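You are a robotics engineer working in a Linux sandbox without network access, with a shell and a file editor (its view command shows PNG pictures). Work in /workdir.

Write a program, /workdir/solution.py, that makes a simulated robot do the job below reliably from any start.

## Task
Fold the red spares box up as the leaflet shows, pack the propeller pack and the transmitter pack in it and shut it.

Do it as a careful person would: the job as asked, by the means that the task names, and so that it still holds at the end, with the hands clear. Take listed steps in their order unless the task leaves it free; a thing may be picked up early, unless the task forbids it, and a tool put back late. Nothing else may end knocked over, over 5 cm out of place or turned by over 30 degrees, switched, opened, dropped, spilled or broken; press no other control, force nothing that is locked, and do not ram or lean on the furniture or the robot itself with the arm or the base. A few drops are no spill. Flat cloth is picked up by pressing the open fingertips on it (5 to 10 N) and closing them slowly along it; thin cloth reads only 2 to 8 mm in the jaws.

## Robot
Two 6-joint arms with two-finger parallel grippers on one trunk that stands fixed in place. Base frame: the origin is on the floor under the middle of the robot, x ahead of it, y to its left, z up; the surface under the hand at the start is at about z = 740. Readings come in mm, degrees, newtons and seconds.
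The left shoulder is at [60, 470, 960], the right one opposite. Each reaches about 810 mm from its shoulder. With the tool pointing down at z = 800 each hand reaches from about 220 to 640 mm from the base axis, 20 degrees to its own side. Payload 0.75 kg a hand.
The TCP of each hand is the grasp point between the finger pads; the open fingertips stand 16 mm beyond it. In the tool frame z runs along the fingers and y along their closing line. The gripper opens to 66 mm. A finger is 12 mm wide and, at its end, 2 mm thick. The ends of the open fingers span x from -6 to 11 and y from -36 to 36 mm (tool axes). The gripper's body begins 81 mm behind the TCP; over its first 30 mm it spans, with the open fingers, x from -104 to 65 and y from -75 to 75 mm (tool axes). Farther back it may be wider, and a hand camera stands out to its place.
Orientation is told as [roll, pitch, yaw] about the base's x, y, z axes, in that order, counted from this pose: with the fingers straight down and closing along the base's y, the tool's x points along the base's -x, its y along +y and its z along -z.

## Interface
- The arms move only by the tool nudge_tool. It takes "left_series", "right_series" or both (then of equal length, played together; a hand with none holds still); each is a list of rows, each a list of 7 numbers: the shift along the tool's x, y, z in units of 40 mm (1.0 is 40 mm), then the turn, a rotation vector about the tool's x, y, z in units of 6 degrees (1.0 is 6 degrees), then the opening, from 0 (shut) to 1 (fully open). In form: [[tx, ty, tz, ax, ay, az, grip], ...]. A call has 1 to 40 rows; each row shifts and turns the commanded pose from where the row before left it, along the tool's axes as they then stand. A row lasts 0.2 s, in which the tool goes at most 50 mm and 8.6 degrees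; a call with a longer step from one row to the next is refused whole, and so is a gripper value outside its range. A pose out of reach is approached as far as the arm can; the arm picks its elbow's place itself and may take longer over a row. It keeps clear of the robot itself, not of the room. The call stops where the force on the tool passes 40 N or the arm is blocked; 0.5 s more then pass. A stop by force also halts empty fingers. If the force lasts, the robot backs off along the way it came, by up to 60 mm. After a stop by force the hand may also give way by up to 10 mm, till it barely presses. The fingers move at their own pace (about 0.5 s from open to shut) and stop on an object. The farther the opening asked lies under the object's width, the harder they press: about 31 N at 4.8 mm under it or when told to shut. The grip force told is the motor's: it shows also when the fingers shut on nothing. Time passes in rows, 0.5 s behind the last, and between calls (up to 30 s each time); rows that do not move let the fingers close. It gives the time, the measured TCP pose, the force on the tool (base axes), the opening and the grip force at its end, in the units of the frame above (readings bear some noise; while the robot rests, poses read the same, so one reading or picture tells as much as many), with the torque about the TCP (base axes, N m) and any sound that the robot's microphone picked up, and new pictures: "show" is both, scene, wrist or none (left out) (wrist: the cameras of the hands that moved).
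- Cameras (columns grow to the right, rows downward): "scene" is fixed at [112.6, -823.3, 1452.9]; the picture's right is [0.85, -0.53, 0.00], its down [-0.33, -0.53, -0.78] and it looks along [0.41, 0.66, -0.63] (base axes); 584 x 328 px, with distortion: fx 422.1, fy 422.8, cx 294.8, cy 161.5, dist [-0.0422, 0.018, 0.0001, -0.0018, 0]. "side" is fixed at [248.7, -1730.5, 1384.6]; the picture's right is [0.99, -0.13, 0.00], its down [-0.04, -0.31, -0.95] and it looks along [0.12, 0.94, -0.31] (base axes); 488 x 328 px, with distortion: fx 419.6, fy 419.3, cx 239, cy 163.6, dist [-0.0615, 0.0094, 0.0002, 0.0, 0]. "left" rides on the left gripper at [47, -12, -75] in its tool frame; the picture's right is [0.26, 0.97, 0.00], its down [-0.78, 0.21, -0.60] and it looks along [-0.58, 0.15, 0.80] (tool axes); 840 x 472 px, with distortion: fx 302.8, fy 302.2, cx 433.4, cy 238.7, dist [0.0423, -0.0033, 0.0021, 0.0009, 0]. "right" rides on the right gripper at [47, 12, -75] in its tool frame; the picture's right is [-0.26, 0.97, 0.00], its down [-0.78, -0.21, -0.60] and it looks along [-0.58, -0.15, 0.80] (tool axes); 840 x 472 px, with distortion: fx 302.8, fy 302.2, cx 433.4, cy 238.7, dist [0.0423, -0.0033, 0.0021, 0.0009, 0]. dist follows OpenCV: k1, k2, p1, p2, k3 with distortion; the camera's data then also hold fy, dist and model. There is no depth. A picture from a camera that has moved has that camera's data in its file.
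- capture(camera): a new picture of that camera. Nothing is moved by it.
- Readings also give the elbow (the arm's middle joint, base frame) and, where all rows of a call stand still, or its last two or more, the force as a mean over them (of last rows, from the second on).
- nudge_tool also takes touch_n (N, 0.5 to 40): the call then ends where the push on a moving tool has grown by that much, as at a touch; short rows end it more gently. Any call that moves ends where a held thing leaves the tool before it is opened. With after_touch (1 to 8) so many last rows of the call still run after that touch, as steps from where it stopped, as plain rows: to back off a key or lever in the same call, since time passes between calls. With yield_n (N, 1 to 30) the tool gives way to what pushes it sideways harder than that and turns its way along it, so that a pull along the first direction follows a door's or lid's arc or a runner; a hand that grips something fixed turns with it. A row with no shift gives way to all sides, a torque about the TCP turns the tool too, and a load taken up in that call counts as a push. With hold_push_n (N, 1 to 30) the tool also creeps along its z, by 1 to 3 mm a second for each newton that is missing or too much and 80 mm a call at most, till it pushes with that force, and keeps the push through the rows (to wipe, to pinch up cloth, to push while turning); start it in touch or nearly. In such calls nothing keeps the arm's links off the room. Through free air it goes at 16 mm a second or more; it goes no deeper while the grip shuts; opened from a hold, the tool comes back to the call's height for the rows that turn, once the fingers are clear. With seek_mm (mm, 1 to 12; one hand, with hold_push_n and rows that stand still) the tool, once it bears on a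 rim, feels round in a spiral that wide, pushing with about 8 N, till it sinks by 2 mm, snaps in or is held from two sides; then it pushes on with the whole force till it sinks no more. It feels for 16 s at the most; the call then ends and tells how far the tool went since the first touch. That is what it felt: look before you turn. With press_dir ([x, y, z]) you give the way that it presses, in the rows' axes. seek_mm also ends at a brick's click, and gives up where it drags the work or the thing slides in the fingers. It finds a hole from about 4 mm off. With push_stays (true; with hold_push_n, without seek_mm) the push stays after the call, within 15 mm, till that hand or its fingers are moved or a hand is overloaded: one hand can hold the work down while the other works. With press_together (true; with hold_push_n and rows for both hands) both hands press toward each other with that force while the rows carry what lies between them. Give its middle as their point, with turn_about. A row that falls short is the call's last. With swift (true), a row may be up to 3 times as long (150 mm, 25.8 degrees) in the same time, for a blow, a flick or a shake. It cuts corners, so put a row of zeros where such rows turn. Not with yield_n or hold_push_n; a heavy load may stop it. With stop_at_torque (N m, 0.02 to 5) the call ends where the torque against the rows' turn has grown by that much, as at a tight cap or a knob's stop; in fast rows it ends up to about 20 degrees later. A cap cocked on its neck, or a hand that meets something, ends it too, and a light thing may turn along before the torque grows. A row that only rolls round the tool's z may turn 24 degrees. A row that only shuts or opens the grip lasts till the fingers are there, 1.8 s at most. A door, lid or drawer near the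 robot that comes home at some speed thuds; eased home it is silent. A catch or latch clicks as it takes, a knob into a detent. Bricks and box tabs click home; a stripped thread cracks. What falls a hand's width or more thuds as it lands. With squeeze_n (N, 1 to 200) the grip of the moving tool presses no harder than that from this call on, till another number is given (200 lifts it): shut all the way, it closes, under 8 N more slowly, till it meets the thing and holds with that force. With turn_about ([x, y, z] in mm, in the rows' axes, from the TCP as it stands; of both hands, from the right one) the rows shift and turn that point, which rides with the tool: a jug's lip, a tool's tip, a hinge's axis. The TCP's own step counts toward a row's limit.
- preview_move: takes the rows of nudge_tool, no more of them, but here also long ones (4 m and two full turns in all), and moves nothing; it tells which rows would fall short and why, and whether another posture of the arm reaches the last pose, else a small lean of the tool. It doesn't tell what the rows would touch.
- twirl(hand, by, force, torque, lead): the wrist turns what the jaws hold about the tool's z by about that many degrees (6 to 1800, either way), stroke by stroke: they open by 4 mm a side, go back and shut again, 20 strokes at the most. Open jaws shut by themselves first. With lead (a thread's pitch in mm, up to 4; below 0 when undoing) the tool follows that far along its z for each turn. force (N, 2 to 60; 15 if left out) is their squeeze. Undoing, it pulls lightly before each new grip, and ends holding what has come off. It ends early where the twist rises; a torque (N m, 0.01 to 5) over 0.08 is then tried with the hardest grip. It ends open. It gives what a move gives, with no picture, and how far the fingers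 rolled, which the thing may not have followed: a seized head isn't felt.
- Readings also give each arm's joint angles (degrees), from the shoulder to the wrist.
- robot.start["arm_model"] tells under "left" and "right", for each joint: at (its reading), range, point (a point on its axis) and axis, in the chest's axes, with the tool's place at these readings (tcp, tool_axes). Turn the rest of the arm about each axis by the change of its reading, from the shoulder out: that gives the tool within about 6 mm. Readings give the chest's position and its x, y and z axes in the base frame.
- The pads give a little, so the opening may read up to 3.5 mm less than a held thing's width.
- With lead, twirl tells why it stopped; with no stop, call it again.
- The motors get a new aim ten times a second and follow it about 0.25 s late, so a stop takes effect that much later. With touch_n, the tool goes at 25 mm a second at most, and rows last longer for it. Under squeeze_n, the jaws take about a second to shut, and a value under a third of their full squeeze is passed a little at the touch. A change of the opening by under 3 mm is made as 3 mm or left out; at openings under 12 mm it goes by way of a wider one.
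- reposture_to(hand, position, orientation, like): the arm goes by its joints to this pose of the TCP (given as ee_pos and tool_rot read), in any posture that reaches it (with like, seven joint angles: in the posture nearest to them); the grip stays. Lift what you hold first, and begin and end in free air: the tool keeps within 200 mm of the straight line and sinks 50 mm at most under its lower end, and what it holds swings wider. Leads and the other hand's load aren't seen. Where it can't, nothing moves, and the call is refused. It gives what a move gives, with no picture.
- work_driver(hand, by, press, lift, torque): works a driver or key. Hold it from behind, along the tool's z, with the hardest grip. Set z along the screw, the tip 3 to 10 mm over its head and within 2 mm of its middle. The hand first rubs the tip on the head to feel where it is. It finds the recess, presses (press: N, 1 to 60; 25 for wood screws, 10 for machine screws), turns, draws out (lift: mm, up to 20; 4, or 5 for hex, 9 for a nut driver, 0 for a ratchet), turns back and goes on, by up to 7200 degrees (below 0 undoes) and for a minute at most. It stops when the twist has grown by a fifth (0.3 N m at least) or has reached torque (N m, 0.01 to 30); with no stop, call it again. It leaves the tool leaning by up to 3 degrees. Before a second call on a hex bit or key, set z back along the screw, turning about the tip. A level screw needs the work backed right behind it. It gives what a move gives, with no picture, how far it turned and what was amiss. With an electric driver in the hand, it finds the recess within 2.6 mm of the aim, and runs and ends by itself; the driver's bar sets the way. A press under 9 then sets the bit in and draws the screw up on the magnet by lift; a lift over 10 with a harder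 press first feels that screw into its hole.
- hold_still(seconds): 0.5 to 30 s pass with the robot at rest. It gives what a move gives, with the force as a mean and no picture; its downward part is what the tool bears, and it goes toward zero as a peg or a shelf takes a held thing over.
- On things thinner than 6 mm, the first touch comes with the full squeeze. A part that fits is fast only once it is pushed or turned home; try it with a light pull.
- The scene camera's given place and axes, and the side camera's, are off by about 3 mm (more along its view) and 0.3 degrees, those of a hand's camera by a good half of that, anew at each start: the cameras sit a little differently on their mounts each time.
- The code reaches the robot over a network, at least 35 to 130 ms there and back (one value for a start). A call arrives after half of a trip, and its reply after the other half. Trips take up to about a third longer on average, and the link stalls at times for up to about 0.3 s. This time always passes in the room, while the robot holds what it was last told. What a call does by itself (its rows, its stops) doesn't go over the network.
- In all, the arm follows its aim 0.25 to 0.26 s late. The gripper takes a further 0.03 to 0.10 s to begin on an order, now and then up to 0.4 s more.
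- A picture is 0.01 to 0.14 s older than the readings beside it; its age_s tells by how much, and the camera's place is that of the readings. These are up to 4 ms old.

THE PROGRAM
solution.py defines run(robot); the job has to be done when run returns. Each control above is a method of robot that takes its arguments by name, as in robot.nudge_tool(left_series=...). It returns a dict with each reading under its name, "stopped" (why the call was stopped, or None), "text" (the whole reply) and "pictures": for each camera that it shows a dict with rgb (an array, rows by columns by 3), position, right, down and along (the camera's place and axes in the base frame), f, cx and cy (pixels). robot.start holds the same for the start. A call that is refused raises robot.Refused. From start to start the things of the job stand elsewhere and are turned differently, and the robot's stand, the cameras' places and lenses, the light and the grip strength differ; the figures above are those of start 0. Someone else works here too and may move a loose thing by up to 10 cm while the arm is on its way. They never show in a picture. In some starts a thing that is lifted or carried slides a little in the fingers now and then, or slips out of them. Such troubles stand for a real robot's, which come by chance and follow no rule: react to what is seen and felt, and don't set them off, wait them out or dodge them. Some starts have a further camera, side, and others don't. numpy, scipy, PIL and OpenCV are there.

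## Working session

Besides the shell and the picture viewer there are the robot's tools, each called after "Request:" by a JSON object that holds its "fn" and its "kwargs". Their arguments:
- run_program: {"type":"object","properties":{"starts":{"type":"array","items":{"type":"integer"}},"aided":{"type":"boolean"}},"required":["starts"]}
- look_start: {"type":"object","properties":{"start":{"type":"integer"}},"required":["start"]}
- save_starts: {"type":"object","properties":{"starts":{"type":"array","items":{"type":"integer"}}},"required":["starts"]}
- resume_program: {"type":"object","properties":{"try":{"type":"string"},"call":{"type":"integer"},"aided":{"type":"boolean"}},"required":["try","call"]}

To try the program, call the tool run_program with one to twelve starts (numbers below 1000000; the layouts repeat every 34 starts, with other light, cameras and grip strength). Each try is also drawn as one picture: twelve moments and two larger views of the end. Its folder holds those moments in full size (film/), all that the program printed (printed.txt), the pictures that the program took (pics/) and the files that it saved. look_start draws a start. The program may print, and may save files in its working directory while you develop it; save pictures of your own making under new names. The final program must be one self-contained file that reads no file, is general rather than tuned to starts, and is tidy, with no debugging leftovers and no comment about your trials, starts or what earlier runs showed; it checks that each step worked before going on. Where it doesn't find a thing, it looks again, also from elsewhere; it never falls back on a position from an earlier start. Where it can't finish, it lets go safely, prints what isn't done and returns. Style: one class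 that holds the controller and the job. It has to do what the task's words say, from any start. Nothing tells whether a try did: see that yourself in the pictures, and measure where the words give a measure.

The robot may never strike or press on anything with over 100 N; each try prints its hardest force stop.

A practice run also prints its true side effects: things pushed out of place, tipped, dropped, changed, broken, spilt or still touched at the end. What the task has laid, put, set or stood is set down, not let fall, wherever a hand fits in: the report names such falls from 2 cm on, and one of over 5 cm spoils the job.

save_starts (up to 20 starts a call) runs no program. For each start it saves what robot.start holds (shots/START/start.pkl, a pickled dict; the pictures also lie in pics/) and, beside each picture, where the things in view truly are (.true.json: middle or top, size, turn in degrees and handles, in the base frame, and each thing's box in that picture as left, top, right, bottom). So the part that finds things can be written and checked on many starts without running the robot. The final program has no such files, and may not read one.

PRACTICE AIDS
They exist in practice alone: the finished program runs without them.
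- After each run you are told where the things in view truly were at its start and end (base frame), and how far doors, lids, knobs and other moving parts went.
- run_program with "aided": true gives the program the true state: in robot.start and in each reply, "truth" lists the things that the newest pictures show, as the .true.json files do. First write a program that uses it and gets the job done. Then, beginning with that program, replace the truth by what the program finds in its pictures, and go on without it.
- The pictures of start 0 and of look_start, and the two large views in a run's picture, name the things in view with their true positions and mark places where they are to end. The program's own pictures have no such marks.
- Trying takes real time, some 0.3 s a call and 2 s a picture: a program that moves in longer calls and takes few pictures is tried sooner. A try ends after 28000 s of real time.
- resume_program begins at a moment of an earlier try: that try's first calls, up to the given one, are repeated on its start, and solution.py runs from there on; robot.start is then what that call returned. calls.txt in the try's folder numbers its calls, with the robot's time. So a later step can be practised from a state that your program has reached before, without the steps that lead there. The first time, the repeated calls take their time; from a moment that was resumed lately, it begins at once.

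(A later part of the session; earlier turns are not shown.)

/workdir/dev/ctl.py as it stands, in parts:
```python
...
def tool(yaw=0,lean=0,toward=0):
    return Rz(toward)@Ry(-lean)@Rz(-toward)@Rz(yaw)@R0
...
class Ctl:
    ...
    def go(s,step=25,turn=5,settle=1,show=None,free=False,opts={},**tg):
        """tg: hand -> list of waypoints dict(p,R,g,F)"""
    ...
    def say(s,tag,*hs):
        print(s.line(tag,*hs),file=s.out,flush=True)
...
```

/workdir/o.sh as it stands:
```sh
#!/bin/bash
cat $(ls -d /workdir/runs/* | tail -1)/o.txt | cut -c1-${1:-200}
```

```bash
cd /workdir; ./o.sh
```

```text
2 over l:[361.7 148.  777.5] e[ 0.7  0.1 -1.2] F[ 2.7 -2.6  3.7] g66.0 r:[359.2 -59.3 772.4] e[-0.2 -0.3 -0.7] F[-4.4 -5.7  5.2] g0.0 box [361.0, -15.0, 741.0] 180.0 t0 
3 hold r:[359.5 -56.9 760.3] e[0.1 2.1 1.2] F[-3.3 -4.4 12.7] g0.0 box [362.0, -14.0, 741.0] 180.0 t0 
4 z746 l:[359.9 147.8 769.3] e[-1.1 -0.1 -0.4] F[ 1.7 -2.6  3.3] g66.0 box [362.0, -14.0, 741.0] 180.0 t0 
5 z744 l:[359.6 148.4 767.5] e[-1.4  0.5 -0.2] F[ 0.8 -0.8  2.4] g66.0 box [362.0, -14.0, 741.0] 180.0 t0 
6 z743 l:[359.6 148.  766.1] e[-1.4  0.1 -0.6] F[ 1.2 -1.4  3.7] g66.0 box [362.0, -14.0, 741.0] 180.0 t0 
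7 z742 l:[359.5 148.2 765.9] e[-1.5  0.3  0.2] F[ 0.5 -0.6  6.6] g66.0 box [362.0, -14.0, 741.0] 180.0 t0 
9 g62 l:[360.  149.3 765.5] e[-1.   1.4 -0.2] F[1.6 0.1 8.9] g62.0 r:[359.7 -56.8 760.2] e[0.3 2.2 1.1] F[-2.2 -4.  13.1] g0.0 box [362.0, -14.0, 741.0] 180.0 t0 
10 g58 l:[360.5 151.1 764.7] e[-0.5  3.2 -1. ] F[-0.5  2.8  9.4] g58.0 r:[359.8 -56.9 760.2] e[0.4 2.1 1.1] F[-3.7 -3.1 12.9] g0.0 box [362.0, -14.0, 741.0] 180.0 t0 
11 g54 l:[360.4 152.5 764.4] e[-0.6  4.6 -1.3] F[ 0.6  4.7 11.4] g54.8 r:[359.9 -56.9 760.2] e[0.5 2.1 1.1] F[-2.5 -4.4 14.4] g0.0 box [362.0, -14.0, 741.0] 180.0 t0 
12 g50 l:[360.7 154.2 763.8] e[-0.3  6.3 -2. ] F[ 0.   6.7 10.8] g50.5 r:[360.  -57.  760.2] e[0.6 2.  1.1] F[-3.9 -4.2 14.6] g0.0 box [362.0, -14.0, 741.0] 180.0 t0 
14 up3 l:[359.5 154.4 763.8] e[-1.5  6.6 -5. ] F[ 1.9  1.8 -5.1] g50.0 box [362.0, -14.0, 741.0] 180.0 t0 
15 up6 l:[357.1 154.3 764.8] e[-3.9  6.4 -6.9] F[-1.1  2.8 -6.3] g50.0 box [362.0, -14.0, 741.0] 180.0 t0 
16 up10 l:[358.5 153.5 767. ] e[-2.5  6.6 -8.7] F[-1.3  5.7 -5.6] g50.5 box [362.0, -14.0, 741.0] 180.0 t0 fw=2
17 up15 l:[358.8 153.  770.3] e[ -2.2   9.1 -10.4] F[-3.5 10.7 -5.1] g51.0 box [363.0, -14.0, 741.0] 180.0 t0 fw=2 iw=1 wt=2
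18 up20 l:[361.1 151.5 774.8] e[  0.1  13.6 -10.9] F[-3.9 13.4 -4.9] g51.5 box [364.0, -15.0, 741.0] 179.0 t0 fw=2 iw=3 wt=4
19 up25 l:[364.5 147.5 779.9] e[  3.5  19.7 -10.9] F[-6.9 24.   3.1] g52.2 box [365.0, -16.0, 741.0] 179.0 t0 iw=10 wt=9
21 push30 l:[360.8 119.8 791.7] e[-0.2  2.  -2. ] F[-6.   7.1  1.1] g66.0 box [365.0, -16.0, 741.0] 179.0 t0 
22   back  box [365.0, -16.0, 741.0] 179.0 t0 
23 push40 l:[362.1 109.4 792.4] e[ 1.1  1.5 -1.4] F[-5.9  7.2  1.3] g66.0 box [365.0, -16.0, 741.0] 179.0 t0 
24   back  box [365.0, -16.0, 741.0] 179.0 t0 
25 push50 l:[360.9  98.4 792.4] e[-0.1  0.5 -1.3] F[-6.7  6.5  1. ] g66.0 box [365.0, -16.0, 741.0] 179.0 t0 
26   back  box [365.0, -16.0, 741.0] 179.0 t0 
27 push60 l:[361.3  88.1 792.5] e[ 0.3  0.2 -1.3] F[-6.1  8.3  1.8] g66.0 box [365.0, -16.0, 741.0] 179.0 t0 
28   back  box [365.0, -16.0, 741.0] 179.0 t0 
29 push70 l:[360.8  78.1 792.6] e[-0.2  0.2 -1.2] F[-6.7  8.7  0.3] g66.0 box [365.0, -16.0, 741.0] 179.0 t0 
30   back  box [365.0, -15.0, 741.0] 179.0 t0 
31 push80 l:[361.5  68.6 792. ] e[ 0.5  0.7 -1.8] F[-7.5  9.3  1.6] g66.0 box [365.0, -15.0, 741.0] 179.0 t0 
32   back  box [365.0, -15.0, 741.0] 179.0 t0 
33 later  box [365.0, -15.0, 741.0] 179.0 t0 
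```

```bash
cd /workdir; ls; ls dev runs view | head -100; cat dev/kin.py; cat dev/ctl.py; cat solution.py; cat o.sh
```

```text
dev
o.sh
pics
runs
shots
solution.py
start0
view
dev:
__pycache__
cal17.pkl
ctl.py
ctl0.py
fitcal.py
flat.py
kin.py
truth.py

runs:
003_start17
004_start17
005_start17
006_start17
007_start17
008_start17
009_start17
010_start17
011_start17

view:
a.png
b.png
m0.png
m1.png
m2.png
mosaic.png
import numpy as np, cv2
from scipy.spatial.transform import Rotation as Rot
R0=np.diag([-1.,1,-1])
def rot_of(rpy): return Rot.from_euler('xyz',rpy,degrees=True).as_matrix()@R0
def rpy_of(R): return Rot.from_matrix(R@R0).as_euler('xyz',degrees=True)
def rv(v): return cv2.Rodrigues(np.radians(np.asarray(v,float)))[0]
def logR(R): return np.degrees(Rot.from_matrix(R).as_rotvec())
def Rx(a): return rv([a,0,0])
def Ry(a): return rv([0,a,0])
def Rz(a): return rv([0,0,a])
SG={'left':-1,'right':1}
def SH(side): return np.array([60.,-470.*SG[side],960.])
LW=199.8
def fk(side,q,full=False):
    """q: 6 joint angles as read (deg)"""
    s=SG[side]
    A=Rz(s*q[0]); B=A@Ry(q[1]); el=SH(side)+B@[60,0,300]
    C=B@Ry(q[2]-90); w=el+C@[300,0,0]
    D=C@Rx(s*q[3]); E=D@Ry(q[4]); F=E@Rx(s*q[5])
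    p=w+F@[LW,0,0]
    R=F@np.array([[0,0,1],[0,1,0],[-1,0,0.]])
    if full:
        ax=[np.array([0,0,s*1.]),A[:,1],A[:,1],s*C[:,0],D[:,1],s*E[:,0]]
        pt=[SH(side),SH(side),el,w,w,w]
        return p,R,ax,pt
    return p,R
def ik(side,p,R,near=None):
    s=SG[side]
    w=p-LW*R[:,2]-SH(side)
    q0=np.degrees(np.arctan2(w[1],w[0])); r=np.hypot(w[0],w[1]); d=np.hypot(r,w[2])
    a=np.hypot(60,300); b=300.
    c=(a*a+d*d-b*b)/(2*a*d)
    if c>1: return None
    up=np.degrees(np.arctan2(w[2],r)+np.arccos(c))
    q1=90-up-np.degrees(np.arctan2(60,300))
    er,ez=a*np.cos(np.radians(up)),a*np.sin(np.radians(up))
    fe=np.degrees(np.arctan2(w[2]-ez,r-er))
    q2=90-q1-fe
    C=Rz(q0)@Ry(-fe)
    F=R@np.array([[0,0,1],[0,1,0],[-1,0,0.]]).T
    M=C.T@F
    q4=np.degrees(np.arccos(np.clip(M[0,0],-1,1)))
    q3=np.degrees(np.arctan2(M[1,0],-M[2,0])); q5=np.degrees(np.arctan2(M[0,1],M[0,2]))
    q=np.array([s*q0,q1,q2,s*q3,q4,s*q5])
    if near is not None:
        alt=q.copy(); alt[3]+=180; alt[4]*=-1; alt[5]+=180
        best=None
        for c in (q,alt):
            c=c.copy()
            for j in (3,5): c[j]=near[j]+(c[j]-near[j]+180)%360-180
            if best is None or np.abs(c-near).sum()<np.abs(best-near).sum(): best=c
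        q=best
    return q
def jac(side,q):
    p,R,ax,pt=fk(side,q,True)
    return np.array([np.r_[np.cross(a,p-o),a] for a,o in zip(ax,pt)]).T
def q_of(r,side):
    j=r[side+'_joint angles']; return np.array(j[:2]+j[3:])
def pose_of(r,side): return np.array(r[side+'_ee_pos'],float),rot_of(r[side+'_tool_rot'])
def Kof(pic): return np.array([[pic['f'],0,pic['cx']],[0,pic.get('fy',pic['f']),pic['cy']],[0,0,1.]])
def cam_of(pic):
    R=np.array([pic['right'],pic['down'],pic['along']],float).T
    u,_,vt=np.linalg.svd(R)
    return np.array(pic['position'],float),u@vt
def project(pic,P,cam=None):
    c,R=cam if cam is not None else cam_of(pic)
    X=(np.asarray(P,float)-c)@R
    z=np.maximum(X[...,2],1e-3); x=X[...,0]/z; y=X[...,1]/z
    k1,k2,p1,p2,k3=pic['dist']; r2=x*x+y*y
    rr=np.minimum(r2,6.0); g=1+k1*rr+k2*rr*rr+k3*rr**3
    xd=x*g+2*p1*x*y+p2*(r2+2*x*x); yd=y*g+p1*(r2+2*y*y)+2*p2*x*y
    return np.stack([xd*pic['f']+pic['cx'],yd*pic['fy']+pic['cy']],-1),X[...,2]
def rays(pic,uv,cam=None):
    c,R=cam if cam is not None else cam_of(pic)
    n=cv2.undistortPointsIter(np.asarray(uv,float).reshape(-1,1,2),Kof(pic),np.array(pic['dist'],float),None,None,(3,30,1e-9)).reshape(-1,2)
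    return c,np.c_[n,np.ones(len(n))]@R.T
import numpy as np, pickle, sys
from kin import *
np.set_printoptions(suppress=True,precision=1,linewidth=200)
PLAY=np.array([.15,.88,.5,.22,.25,.25]); STIFF=np.array([250,265,230,60,60,30.])
def tool(yaw=0,lean=0,toward=0):
    return Rz(toward)@Ry(-lean)@Rz(-toward)@Rz(yaw)@R0
class Arm:
    def __init__(s,h,r):
        s.h=h; s.off=np.zeros(6); s.bias=np.zeros(6); s.cmd=pose_of(r,h); s.grip=r[h+'_finger_gap']; s.read(r); s.qd=s.q.copy(); s.e=np.zeros(6); s.F=np.zeros(3)
    def read(s,r):
        s.q=ik(s.h,*pose_of(r,s.h),q_of(r,s.h)); s.gap=r[s.h+'_finger_gap']; s.force=np.array(r[s.h+'_contact_force'])
    def pose(s): return fk(s.h,s.q+s.off)
    def aim(s): return fk(s.h,s.qd+s.off)
    def row(s,p,R,grip,F):
        q=ik(s.h,p,R,s.qd+s.off)
        if q is None: raise RuntimeError(f'unreachable {s.h} {p}')
        q=q-s.off; d=q-s.qd
        w=np.clip(np.abs(d)/0.04,0,1); s.e=s.e*(1-w)+w*np.sign(d)*PLAY; s.qd=q
        P,Q=fk(s.h,q+s.e+s.bias+np.degrees(jac(s.h,q)[:3].T@F/1000/STIFF)); p0,R0_=s.cmd; s.cmd=(P,Q); s.grip=grip; s.F=np.array(F,float)
        return [*map(float,R0_.T@(P-p0)/40),*map(float,logR(R0_.T@Q)/6),float(grip/66)]
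class Ctl:
    def __init__(s,robot):
        s.r=robot; s.last=robot.start; s.log=[]; s.arm={h:Arm(h,s.last) for h in SG}; s.T={}; s.take(s.last); s.n=0; s.out=open('o.txt','w'); sys.stdout=s.out
    def take(s,r):
        s.last=r
        for a in s.arm.values(): a.read(r)
        for t in r.get('truth',[]): s.T[t['name'].replace('red spares ','').replace('box ','')]=t
    def go(s,step=25,turn=5,settle=1,show=None,free=False,opts={},**tg):
        """tg: hand -> list of waypoints dict(p,R,g,F)"""
        tg={h:(w if isinstance(w,list) else [w]) for h,w in tg.items()}
        cur={h:dict(zip('pR',s.arm[h].aim()),g=s.arm[h].grip,F=s.arm[h].F) for h in tg}
        rows={h:[] for h in tg}
        for k in range(max(map(len,tg.values()))):
            nxt={h:{**cur[h],**(tg[h][k] if k<len(tg[h]) else {})} for h in tg}
            n=1
            for h in tg:
                a,b=cur[h],nxt[h]; b['p']=np.array(b['p'],float); b['F']=np.array(b['F'],float)
                n=max(n,np.linalg.norm(a['p']-b['p'])/step,np.linalg.norm(logR(a['R'].T@b['R']))/turn,np.linalg.norm(a['F']-b['F'])/4,b.pop('n',1))
            n=int(np.ceil(n))
            for h in tg:
                a,b=cur[h],nxt[h]; w=logR(a['R'].T@b['R'])
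                for t in np.arange(1,n+1)/n:
                    rows[h].append(s.arm[h].row(a['p']+(b['p']-a['p'])*t,a['R']@rv(w*t),a['g']+(b['g']-a['g'])*t,a['F']+(b['F']-a['F'])*t))
            cur=nxt
        for h in tg: rows[h]+=[[0]*6+[rows[h][-1][6]]]*settle
        N=len(rows[h])
        for k in range(0,N,40):
            a={h+'_series':rows[h][k:k+40] for h in tg}
            if show and k+40>=N: a['show']=show
            r=s.r.nudge_tool(**a,**opts); s.take(r); s.n+=1
            for key in r:
                if 'out of reach' in key:
                    print(key[:24],r[key][:110])
            if r['stopped']:
                print('STOP',r['stopped'])
                for h,a in s.arm.items(): a.cmd=pose_of(r,h); a.qd=a.q.copy(); a.e*=0; a.F=a.F*0; a.bias*=0
                break
        if free:
            for h in tg: a=s.arm[h]; a.bias+=0.8*(a.qd-a.q)
        s.log.append((None,r)); return r
    def snap(s,*cams):
        for c in cams:
            r=s.r.capture(camera=c); s.n+=1
            for t in r.get('truth',[]): s.T[t['name'].replace('red spares ','').replace('box ','')]=t
    def err(s,h): a=s.arm[h]; return a.pose()[0]-a.aim()[0]
    def state(s):
        now={t['name'].replace('red spares ','').replace('box ',''):t for t in s.last.get('truth',[])}; b=s.T['box']
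        ab=lambda n:''.join(w[0] for w in n.split())+('p' if 'flap' in n else '')
        return f"box {b['centre']} {b['yaw']} t{b['tilt']} "+' '.join(f"{ab(n)}={t['now']:.0f}" for n,t in sorted(now.items()) if 'now' in t and abs(t['now'])>.9)
    def say(s,tag,*hs):
        print(s.line(tag,*hs),file=s.out,flush=True)
    def line(s,tag,*hs):
        txt=' '.join(f"{h[0]}:{s.arm[h].pose()[0]} e{s.err(h)} F{s.arm[h].force} g{s.arm[h].gap}" for h in hs)
        snd=[f'{k}={v}' for k,v in s.last.items() if 'sound' in k or 'hear' in k]
        return ' '.join([str(s.n),tag,txt,s.state(),*snd])
import sys; sys.path.insert(0,'/workdir/dev')
from ctl import *
def run(robot):
    c=Ctl(robot)
    c.arm['right'].off=np.array([0.18,0.7,-1.05,-1.22,1.43,1.84]); c.arm['left'].off=np.array([-1.3,-0.81,0.9,3.93,-0.41,2.3])
    def at(tip,R,y=0,**k): return dict(p=np.array(tip,float)-R@[0,y,16],R=R,**k)
    RR=tool(90,35,80); RL=tool(0,14,-90)
    c.go(right=at([361,-50,830],RR,g=0),left=at([361,177,830],RL,34,g=66),free=True)
    c.go(right=at([361,-50,760],RR),left=at([361,177,755],RL,34),free=True); c.say('over','left','right')
    c.go(right=[at([361,-50,746],RR),dict(F=[0,0,-8])],step=4); c.say('hold','right')
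    for z in (746,744,743,742,741,740,739):
        c.go(left=at([361,177,z],RL,34),step=4); c.say(f'z{z}','left')
        if c.arm['left'].force[2]>6.5: break
    c.go(left={},show='both')
    for g in (62,58,54,50):
        c.go(left=dict(g=g),settle=2); c.say(f'g{g}','left','right')
    c.go(left={},show='both')
    p=c.arm['left'].aim()[0]
    for dx,dz in ((0,3),(0,6),(1,10),(4,15),(10,20),(20,25)):
        c.go(left=dict(p=p+[0,-dx,dz]),step=2); c.say(f'up{dz}','left')
    c.go(left=dict(g=66),show='both')
    for dx in (30,40,50,60,70,80):
        c.go(left=dict(p=p+[0,-dx,28]),step=4); c.say(f'push{dx}','left')
        c.go(left=dict(p=p+[0,-dx+30,28]),step=10,settle=3); c.say(f'  back',)
    robot.hold_still(seconds=20); c.go(left={},show='both'); c.say('later')
#!/bin/bash
cat $(ls -d /workdir/runs/* | tail -1)/o.txt | cut -c1-${1:-200}
```

View /workdir/start0/pics/000_scene.png

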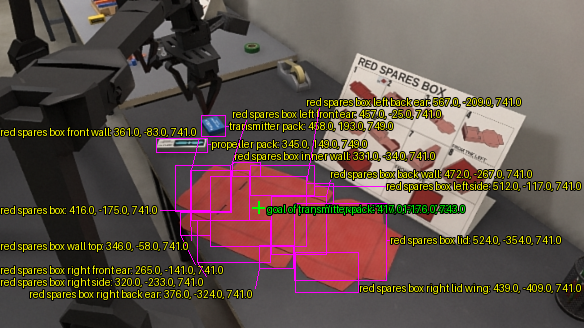

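```bash
cd /workdir; ls -la view runs/011_start17 runs/011_start17/* | head -80; ./o.sh; cat dev/flat.py; cat dev/fitcal.py; cat dev/truth.py
```

```text
-rw-r--r-- 1 agent agent     701 Jan  1  1970 runs/011_start17/calls.txt
-rw-r--r-- 1 agent agent 1118914 Jan  1  1970 runs/011_start17/film.png
-rw-r--r-- 1 agent agent    3050 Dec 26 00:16 runs/011_start17/o.txt
-rw-r--r-- 1 agent agent       0 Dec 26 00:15 runs/011_start17/printed.txt
-rw-r--r-- 1 agent agent    1405 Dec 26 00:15 runs/011_start17/solution.py

runs/011_start17:
total 1124
drwxr-xr-x  4 agent agent    4096 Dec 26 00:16 .
drwxr-xr-x 11 agent agent    4096 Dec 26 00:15 ..
-rw-r--r--  1 agent agent     701 Jan  1  1970 calls.txt
drwxr-xr-x  2 agent agent    4096 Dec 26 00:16 film
-rw-r--r--  1 agent agent 1118914 Jan  1  1970 film.png
-rw-r--r--  1 agent agent    3050 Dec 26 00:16 o.txt
drwxr-xr-x  2 agent agent    4096 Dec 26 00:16 pics
-rw-r--r--  1 agent agent       0 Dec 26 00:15 printed.txt
-rw-r--r--  1 agent agent    1405 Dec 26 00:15 solution.py

runs/011_start17/film:
total 2388
drwxr-xr-x 2 agent agent   4096 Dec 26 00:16 .
drwxr-xr-x 4 agent agent   4096 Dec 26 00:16 ..
-rw-r--r-- 1 agent agent 211055 Jan  1  1970 00_0s.png
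-rw-r--r-- 1 agent agent 192102 Jan  1  1970 01_6s.png
-rw-r--r-- 1 agent agent 210478 Jan  1  1970 02_13s.png
-rw-r--r-- 1 agent agent 192874 Jan  1  1970 03_19s.png
-rw-r--r-- 1 agent agent 210618 Jan  1  1970 04_20s.png
-rw-r--r-- 1 agent agent 192849 Jan  1  1970 05_25s.png
-rw-r--r-- 1 agent agent 193142 Jan  1  1970 06_35s.png
-rw-r--r-- 1 agent agent 193017 Jan  1  1970 07_42s.png
-rw-r--r-- 1 agent agent 192744 Jan  1  1970 08_49s.png
-rw-r--r-- 1 agent agent 192859 Jan  1  1970 09_55s.png
-rw-r--r-- 1 agent agent 210925 Jan  1  1970 10_77s.png
-rw-r--r-- 1 agent agent 210920 Jan  1  1970 11_77s.png

runs/011_start17/pics:
total 4756
drwxr-xr-x 2 agent agent   4096 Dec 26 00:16 .
drwxr-xr-x 4 agent agent   4096 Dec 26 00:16 ..
-rw-r--r-- 1 agent agent    272 Jan  1  1970 000_left.json
-rw-r--r-- 1 agent agent 541802 Jan  1  1970 000_left.png
-rw-r--r-- 1 agent agent    275 Jan  1  1970 000_right.json
-rw-r--r-- 1 agent agent 555617 Jan  1  1970 000_right.png
-rw-r--r-- 1 agent agent    273 Jan  1  1970 000_scene.json
-rw-r--r-- 1 agent agent 275558 Jan  1  1970 000_scene.png
-rw-r--r-- 1 agent agent    273 Jan  1  1970 000_side.json
-rw-r--r-- 1 agent agent 194822 Jan  1  1970 000_side.png
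-rw-r--r-- 1 agent agent    275 Jan  1  1970 010_left.json
-rw-r--r-- 1 agent agent 527629 Jan  1  1970 010_left.png
-rw-r--r-- 1 agent agent    273 Jan  1  1970 010_scene.json
-rw-r--r-- 1 agent agent 276546 Jan  1  1970 010_scene.png
-rw-r--r-- 1 agent agent    274 Jan  1  1970 016_left.json
-rw-r--r-- 1 agent agent 524767 Jan  1  1970 016_left.png
-rw-r--r-- 1 agent agent    273 Jan  1  1970 016_scene.json
-rw-r--r-- 1 agent agent 276364 Jan  1  1970 016_scene.png
-rw-r--r-- 1 agent agent    274 Jan  1  1970 024_left.json
-rw-r--r-- 1 agent agent 530611 Jan  1  1970 024_left.png
-rw-r--r-- 1 agent agent    273 Jan  1  1970 024_scene.json
-rw-r--r-- 1 agent agent 276776 Jan  1  1970 024_scene.png
-rw-r--r-- 1 agent agent    275 Jan  1  1970 043_left.json
-rw-r--r-- 1 agent agent 532189 Jan  1  1970 043_left.png
-rw-r--r-- 1 agent agent    273 Jan  1  1970 043_scene.json
-rw-r--r-- 1 agent agent 276563 Jan  1  1970 043_scene.png

view:
total 14852
drwxr-xr-x 2 agent agent    4096 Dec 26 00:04 .
drwxr-xr-x 8 agent agent    4096 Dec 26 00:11 ..
-rw-r--r-- 1 agent agent 2960476 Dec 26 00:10 a.png
-rw-r--r-- 1 agent agent 1524983 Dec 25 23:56 b.png
-rw-r--r-- 1 agent agent 3333787 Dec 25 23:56 m0.png
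-rw-r--r-- 1 agent agent 3326251 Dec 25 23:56 m1.png
-rw-r--r-- 1 agent agent 2701595 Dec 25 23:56 m2.png
-rw-r--r-- 1 agent agent 1342205 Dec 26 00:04 mosaic.png
2 over l:[361.7 148.  777.5] e[ 0.7  0.1 -1.2] F[ 2.7 -2.6  3.7] g66.0 r:[359.2 -59.3 772.4] e[-0.2 -0.3 -0.7] F[-4.4 -5.7  5.2] g0.0 box [361.0, -15.0, 741.0] 180.0 t0 
3 hold r:[359.5 -56.9 760.3] e[0.1 2.1 1.2] F[-3.3 -4.4 12.7] g0.0 box [362.0, -14.0, 741.0] 180.0 t0 
4 z746 l:[359.9 147.8 769.3] e[-1.1 -0.1 -0.4] F[ 1.7 -2.6  3.3] g66.0 box [362.0, -14.0, 741.0] 180.0 t0 
5 z744 l:[359.6 148.4 767.5] e[-1.4  0.5 -0.2] F[ 0.8 -0.8  2.4] g66.0 box [362.0, -14.0, 741.0] 180.0 t0 
6 z743 l:[359.6 148.  766.1] e[-1.4  0.1 -0.6] F[ 1.2 -1.4  3.7] g66.0 box [362.0, -14.0, 741.0] 180.0 t0 
7 z742 l:[359.5 148.2 765.9] e[-1.5  0.3  0.2] F[ 0.5 -0.6  6.6] g66.0 box [362.0, -14.0, 741.0] 180.0 t0 
9 g62 l:[360.  149.3 765.5] e[-1.   1.4 -0.2] F[1.6 0.1 8.9] g62.0 r:[359.7 -56.8 760.2] e[0.3 2.2 1.1] F[-2.2 -4.  13.1] g0.0 box [362.0, -14.0, 741.0] 180.0 t0 
10 g58 l:[360.5 151.1 764.7] e[-0.5  3.2 -1. ] F[-0.5  2.8  9.4] g58.0 r:[359.8 -56.9 760.2] e[0.4 2.1 1.1] F[-3.7 -3.1 12.9] g0.0 box [362.0, -14.0, 741.0] 180.0 t0 
11 g54 l:[360.4 152.5 764.4] e[-0.6  4.6 -1.3] F[ 0.6  4.7 11.4] g54.8 r:[359.9 -56.9 760.2] e[0.5 2.1 1.1] F[-2.5 -4.4 14.4] g0.0 box [362.0, -14.0, 741.0] 180.0 t0 
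12 g50 l:[360.7 154.2 763.8] e[-0.3  6.3 -2. ] F[ 0.   6.7 10.8] g50.5 r:[360.  -57.  760.2] e[0.6 2.  1.1] F[-3.9 -4.2 14.6] g0.0 box [362.0, -14.0, 741.0] 180.0 t0 
14 up3 l:[359.5 154.4 763.8] e[-1.5  6.6 -5. ] F[ 1.9  1.8 -5.1] g50.0 box [362.0, -14.0, 741.0] 180.0 t0 
15 up6 l:[357.1 154.3 764.8] e[-3.9  6.4 -6.9] F[-1.1  2.8 -6.3] g50.0 box [362.0, -14.0, 741.0] 180.0 t0 
16 up10 l:[358.5 153.5 767. ] e[-2.5  6.6 -8.7] F[-1.3  5.7 -5.6] g50.5 box [362.0, -14.0, 741.0] 180.0 t0 fw=2
17 up15 l:[358.8 153.  770.3] e[ -2.2   9.1 -10.4] F[-3.5 10.7 -5.1] g51.0 box [363.0, -14.0, 741.0] 180.0 t0 fw=2 iw=1 wt=2
18 up20 l:[361.1 151.5 774.8] e[  0.1  13.6 -10.9] F[-3.9 13.4 -4.9] g51.5 box [364.0, -15.0, 741.0] 179.0 t0 fw=2 iw=3 wt=4
19 up25 l:[364.5 147.5 779.9] e[  3.5  19.7 -10.9] F[-6.9 24.   3.1] g52.2 box [365.0, -16.0, 741.0] 179.0 t0 iw=10 wt=9
21 push30 l:[360.8 119.8 791.7] e[-0.2  2.  -2. ] F[-6.   7.1  1.1] g66.0 box [365.0, -16.0, 741.0] 179.0 t0 
22   back  box [365.0, -16.0, 741.0] 179.0 t0 
23 push40 l:[362.1 109.4 792.4] e[ 1.1  1.5 -1.4] F[-5.9  7.2  1.3] g66.0 box [365.0, -16.0, 741.0] 179.0 t0 
24   back  box [365.0, -16.0, 741.0] 179.0 t0 
25 push50 l:[360.9  98.4 792.4] e[-0.1  0.5 -1.3] F[-6.7  6.5  1. ] g66.0 box [365.0, -16.0, 741.0] 179.0 t0 
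26   back  box [365.0, -16.0, 741.0] 179.0 t0 
27 push60 l:[361.3  88.1 792.5] e[ 0.3  0.2 -1.3] F[-6.1  8.3  1.8] g66.0 box [365.0, -16.0, 741.0] 179.0 t0 
28   back  box [365.0, -16.0, 741.0] 179.0 t0 
29 push70 l:[360.8  78.1 792.6] e[-0.2  0.2 -1.2] F[-6.7  8.7  0.3] g66.0 box [365.0, -16.0, 741.0] 179.0 t0 
30   back  box [365.0, -15.0, 741.0] 179.0 t0 
31 push80 l:[361.5  68.6 792. ] e[ 0.5  0.7 -1.8] F[-7.5  9.3  1.6] g66.0 box [365.0, -15.0, 741.0] 179.0 t0 
32   back  box [365.0, -15.0, 741.0] 179.0 t0 
33 later  box [365.0, -15.0, 741.0] 179.0 t0 
from kin import *
from scipy.ndimage import map_coordinates
from scipy.optimize import least_squares
HALF=[(0,-187.5),(32,-187.5),(33,-190.3),(63,-190.3),(64,-187.5),(80.5,-187.5),(83,-139.4),(83,-132.5),(88.5,-132.5),(88.5,-137.3),(126,-137.3),(136,-118),(136,-78.2),(137.7,-78.2),(137.7,78.2),(136,78.2),(136,118),(126,137.3),(88.5,137.3),(88.5,132.5),(82,132.5),(82,139),(96,146),(107,156),(125.5,184),(125.5,263),(82,279),(82,285.6),(78,285.6),(65,329.5),(0,329.5)]
OUT=np.array(HALF+[(-x,y) for x,y in HALF[-2:0:-1]],float)
SLOT=np.array([(30,-79),(30,-72.5),(66,-72.5),(66,-79)],float)
def samples(step=4):
    P=[];N=[]
    for poly in (OUT,SLOT,(SLOT*[-1,1])[::-1]):
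        for a,b in zip(poly,np.roll(poly,-1,0)):
            L=np.linalg.norm(b-a)
            if L<8: continue
            n=int(L/step); d=(b-a)/L
            for t in np.linspace(3,L-3,n): P.append(a+d*t); N.append([d[1],-d[0]])
    return np.array(P),np.array(N)
SP,SN=samples()
def redness(rgb):
    f=rgb.astype(np.float32); return f[...,0]-0.5*(f[...,1]+f[...,2])
def fitcam(pic,T,cam,ranges=(30,20,12,6,4,3),prior=(0.1,0.25),ret=False):
    """T=(R,t) box pose. returns camera pose"""
    red=cv2.GaussianBlur(redness(pic['rgb']),(0,0),0.7); lum=cv2.GaussianBlur(pic['rgb'].astype(np.float32).mean(2),(0,0),1)
    H,W=red.shape; x=np.zeros(6); c0,R0_=cam
    def C(x): return c0+x[:3],rv(x[3:])@R0_
    for rg in ranges:
        c,R=C(x); cb=T[0].T@(c-T[1])
        facing=((cb[:2]-SP)*SN).sum(1)>0
        P=np.c_[SP,np.where(facing,0,2.8)]@T[0].T+T[1]; Nn=np.c_[SN,0*SN[:,0]]@T[0].T; Tn=np.cross(Nn,[0,0,1])
        uv,z=project(pic,P,(c,R)); t=project(pic,P+Tn*.1,(c,R))[0]-uv; n=np.c_[-t[:,1],t[:,0]]; n/=np.linalg.norm(n,axis=1)[:,None]+1e-9
        n*=np.sign(((project(pic,P+Nn*.1,(c,R))[0]-uv)*n).sum(1))[:,None]
        ok=(z>20)&(uv[:,0]>3)&(uv[:,0]<W-4)&(uv[:,1]>3)&(uv[:,1]<H-4)
        s=np.arange(-rg-2,rg+2.1,.5); Q=uv[:,None]+s[None,:,None]*n[:,None]
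        pr=map_coordinates(red,[Q[...,1],Q[...,0]],order=1,mode='nearest'); pl=map_coordinates(lum,[Q[...,1],Q[...,0]],order=1,mode='nearest')
        g=pr[:,:-4]-pr[:,4:]; g=g*(pl[:,np.minimum(np.arange(g.shape[1])+8,len(s)-1)]>45)
        k=(g*(1-0.3*np.abs(s[2:-2])/(rg+1))).argmax(1); i=np.arange(len(k)); ok&=(g[i,k]>25)&(k>0)&(k<g.shape[1]-1)
        k=np.clip(k,1,g.shape[1]-2); den=g[i,k-1]-2*g[i,k]+g[i,k+1]
        d=s[2:-2][k]+.5*np.clip(.5*(g[i,k-1]-g[i,k+1])/np.where(den<0,den,-1e9),-1,1)
        tg=uv+n*d[:,None]
        f=lambda x: np.r_[((project(pic,P[ok],C(x))[0]-tg[ok])*n[ok]).sum(1),x[:3]*prior[0],x[3:]*prior[1]]
        sol=least_squares(f,x,loss='cauchy',f_scale=max(rg/5,.7)); x=sol.x
    r=f(x)[:-6]; cov=np.linalg.inv(sol.jac.T@sol.jac)
    return C(x),r,ok,cov
import sys; sys.path.insert(0,'dev')
from flat import *
import pickle
np.set_printoptions(suppress=True,precision=2,linewidth=200)
res=pickle.load(open('dev/cal17.pkl','rb'))
def grav(h,q):
    p,R,ax,pt=fk(h,q,True)
    ms=[(1,0.8,(pt[1]+pt[2])/2),(2,0.35,pt[2]*.7+pt[3]*.3),(3,0.42,pt[2]*.25+pt[3]*.75),(4,.12,pt[3]+50*R[:,2]),(5,.85,pt[3]+105*R[:,2]-10*R[:,0])]
    return np.array([sum(np.cross((c-pt[j])/1000,[0,0,-9.81*m])@ax[j] for k,m,c in ms if k>=j) for j in range(6)])
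for h in ('right','left'):
    D=[r for r in res if r[0]==h and r[-1]]
    G=[grav(h,r[1]) for r in D]; qs=np.array([r[1] for r in D]); sg=np.sign(np.diff(qs,axis=0,prepend=qs[:1]))
    for name,use in (('off',[0]),('off+cam',[0,1]),('off+cam+grav',[0,1,2]),('+dir',[0,1,2,3]),('off+cam+signgrav',[0,1,4]),('+grav+signgrav',[0,1,2,4]),('off+cam+gain',[0,1,5]),('all',[0,1,2,3,4,5])):
        def f(x,raw=False):
            X=np.zeros((6,6)); X[use]=x.reshape(-1,6); out=[];rw=[]
            for r,g,s in zip(D,G,sg):
                _,q,pm,Rm,cam,cf,cov,_=r
                p0,R0_=fk(h,q); p1,R1=fk(h,q+X[0]+X[2]*g+X[3]*s+X[4]*np.tanh(g/0.03)+X[5]*(q-qs.mean(0))/50)
                R1=R1@rv(X[1][3:]); p1=p1+R1@X[1][:3]
                Dm=R1@R0_.T; c=p1+Dm@(cam[0]-p0); Rc=Dm@cam[1]
                e=np.r_[c-cf[0],logR(Rc@cf[1].T)]
                Lw=np.linalg.cholesky(np.linalg.inv(cov*.25+np.diag([.5,.5,.5,.1,.1,.1])**2))
                out.append(Lw.T@e); rw.append(np.r_[e[:3]+np.cross(np.radians(e[3:]),pm-cam[0]),e[3:]])
            return np.array(rw) if raw else np.r_[np.concatenate(out),x*.2]
        s=least_squares(f,np.zeros(6*len(use)),loss='soft_l1')
        print(h,name,'cost',round(s.cost),'mad',np.median(np.abs(f(s.x,True)),0)*1.48); print(s.x.reshape(-1,6))
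import json,glob,pickle,numpy as np
def truth(i):
    T={}
    for f in glob.glob(f'/workdir/shots/{i}/pics/*.true.json'):
        for t in json.load(open(f))['things']: T[t['name'].replace('red spares ','').replace('box ','')]=t
    return T
def boxpose(T):
    b=T['box']; c=np.array(b['centre'][:2],float)
    d=np.array(T['lid']['centre'][:2])-np.array(T['inner wall']['centre'][:2])
    return c,np.degrees(np.arctan2(d[1],d[0]))-90
def start(i): return pickle.load(open(f'/workdir/shots/{i}/start.pkl','rb'))
```

```bash
cd /workdir; ls runs/003_start17/pics runs/004_start17/pics | head -50; python3 -c "
import json
T=json.load(open('shots/17/pics/000_scene.true.json')) if False else None
"; ls shots/17 shots/17/*
```

```text
runs/003_start17/pics:
000_left.json
000_left.png
000_right.json
000_right.png
000_scene.json
000_scene.png
000_side.json
000_side.png
040_right.json
040_right.png
040_scene.json
040_scene.png
042_right.json
042_right.png
043_left.json
043_left.png

runs/004_start17/pics:
000_left.json
000_left.png
000_right.json
000_right.png
000_scene.json
000_scene.png
000_side.json
000_side.png
shots/17/start.pkl

shots/17:
pics
start.pkl

shots/17/pics:
000_left.json
000_left.png
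000_left.true.json
000_right.json
000_right.png
000_right.true.json
000_scene.json
000_scene.png
000_scene.true.json
000_side.json
000_side.png
000_side.true.json
```

View /workdir/runs/003_start17/pics/040_right.png

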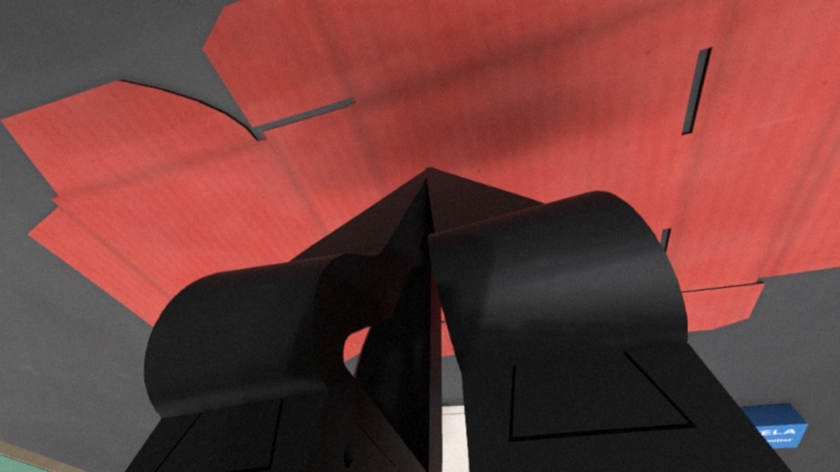

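View /workdir/runs/011_start17/pics/024_left.png

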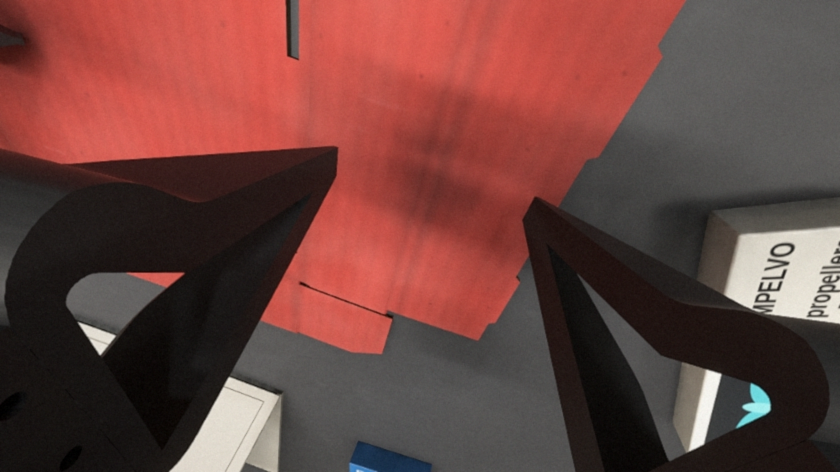

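View /workdir/view/b.png

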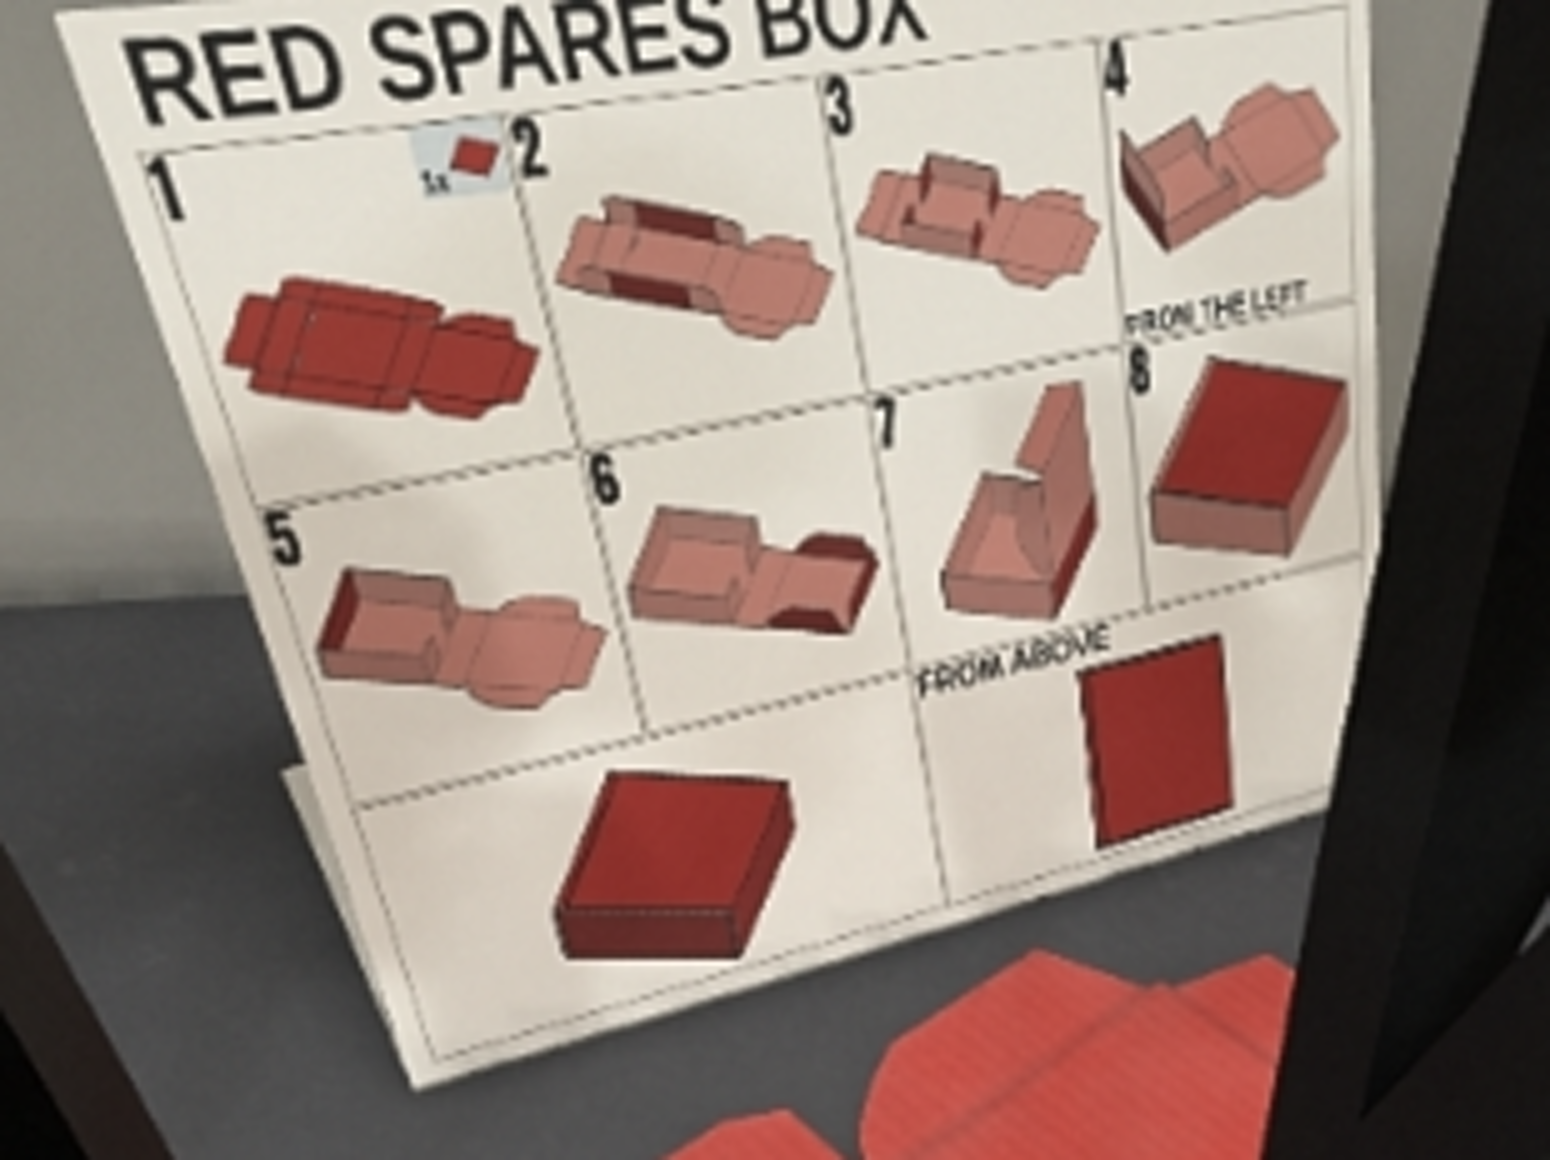

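```bash
cd /workdir; cat > solution.py <<'E'
import sys; sys.path.insert(0,'/workdir/dev')
from ctl import *
def run(robot):
    c=Ctl(robot)
    c.arm['right'].off=np.array([0.18,0.7,-1.05,-1.22,1.43,1.84]); c.arm['left'].off=np.array([-1.3,-0.81,0.9,3.93,-0.41,2.3])
    def at(tip,R,y=0,**k): return dict(p=np.array(tip,float)-R@[0,y,16],R=R,**k)
    RR=tool(0,35,90); RL=tool(0,48,-90)
    c.go(right=at([361,-10,830],RR,g=0),left=at([361,180,830],RL,35,g=66),free=True)
    c.go(right=at([361,-10,760],RR),left=at([361,180,755],RL,35),free=True); c.say('over','left','right')
    c.go(right=[at([361,-10,745],RR),dict(F=[0,0,-10])],step=4); c.say('hold','right')
    for z in (746,744,743,742,741,740,739):
        c.go(left=at([361,180,z],RL,35),step=4); c.say(f'z{z}','left')
        if c.arm['left'].force[2]>6.5: break
    c.go(left={},show='both')
    for y in (178,176,174,172,170,168,166):
        c.go(left=at([361,y,z+1],RL,35),step=2); c.say(f'y{y}','left')
    c.go(left={},show='both')
    for dx,dz in ((0,3),(0,6),(1,10),(2,15),(4,20),(8,25),(14,30),(20,32),(30,32),(40,32)):
        c.go(left=at([361,y-dx,z+dz],RL,35),step=2); c.say(f'up{dz}','left')
    c.go(left={},show='both')
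E
echo
```

```text
(no output)
```

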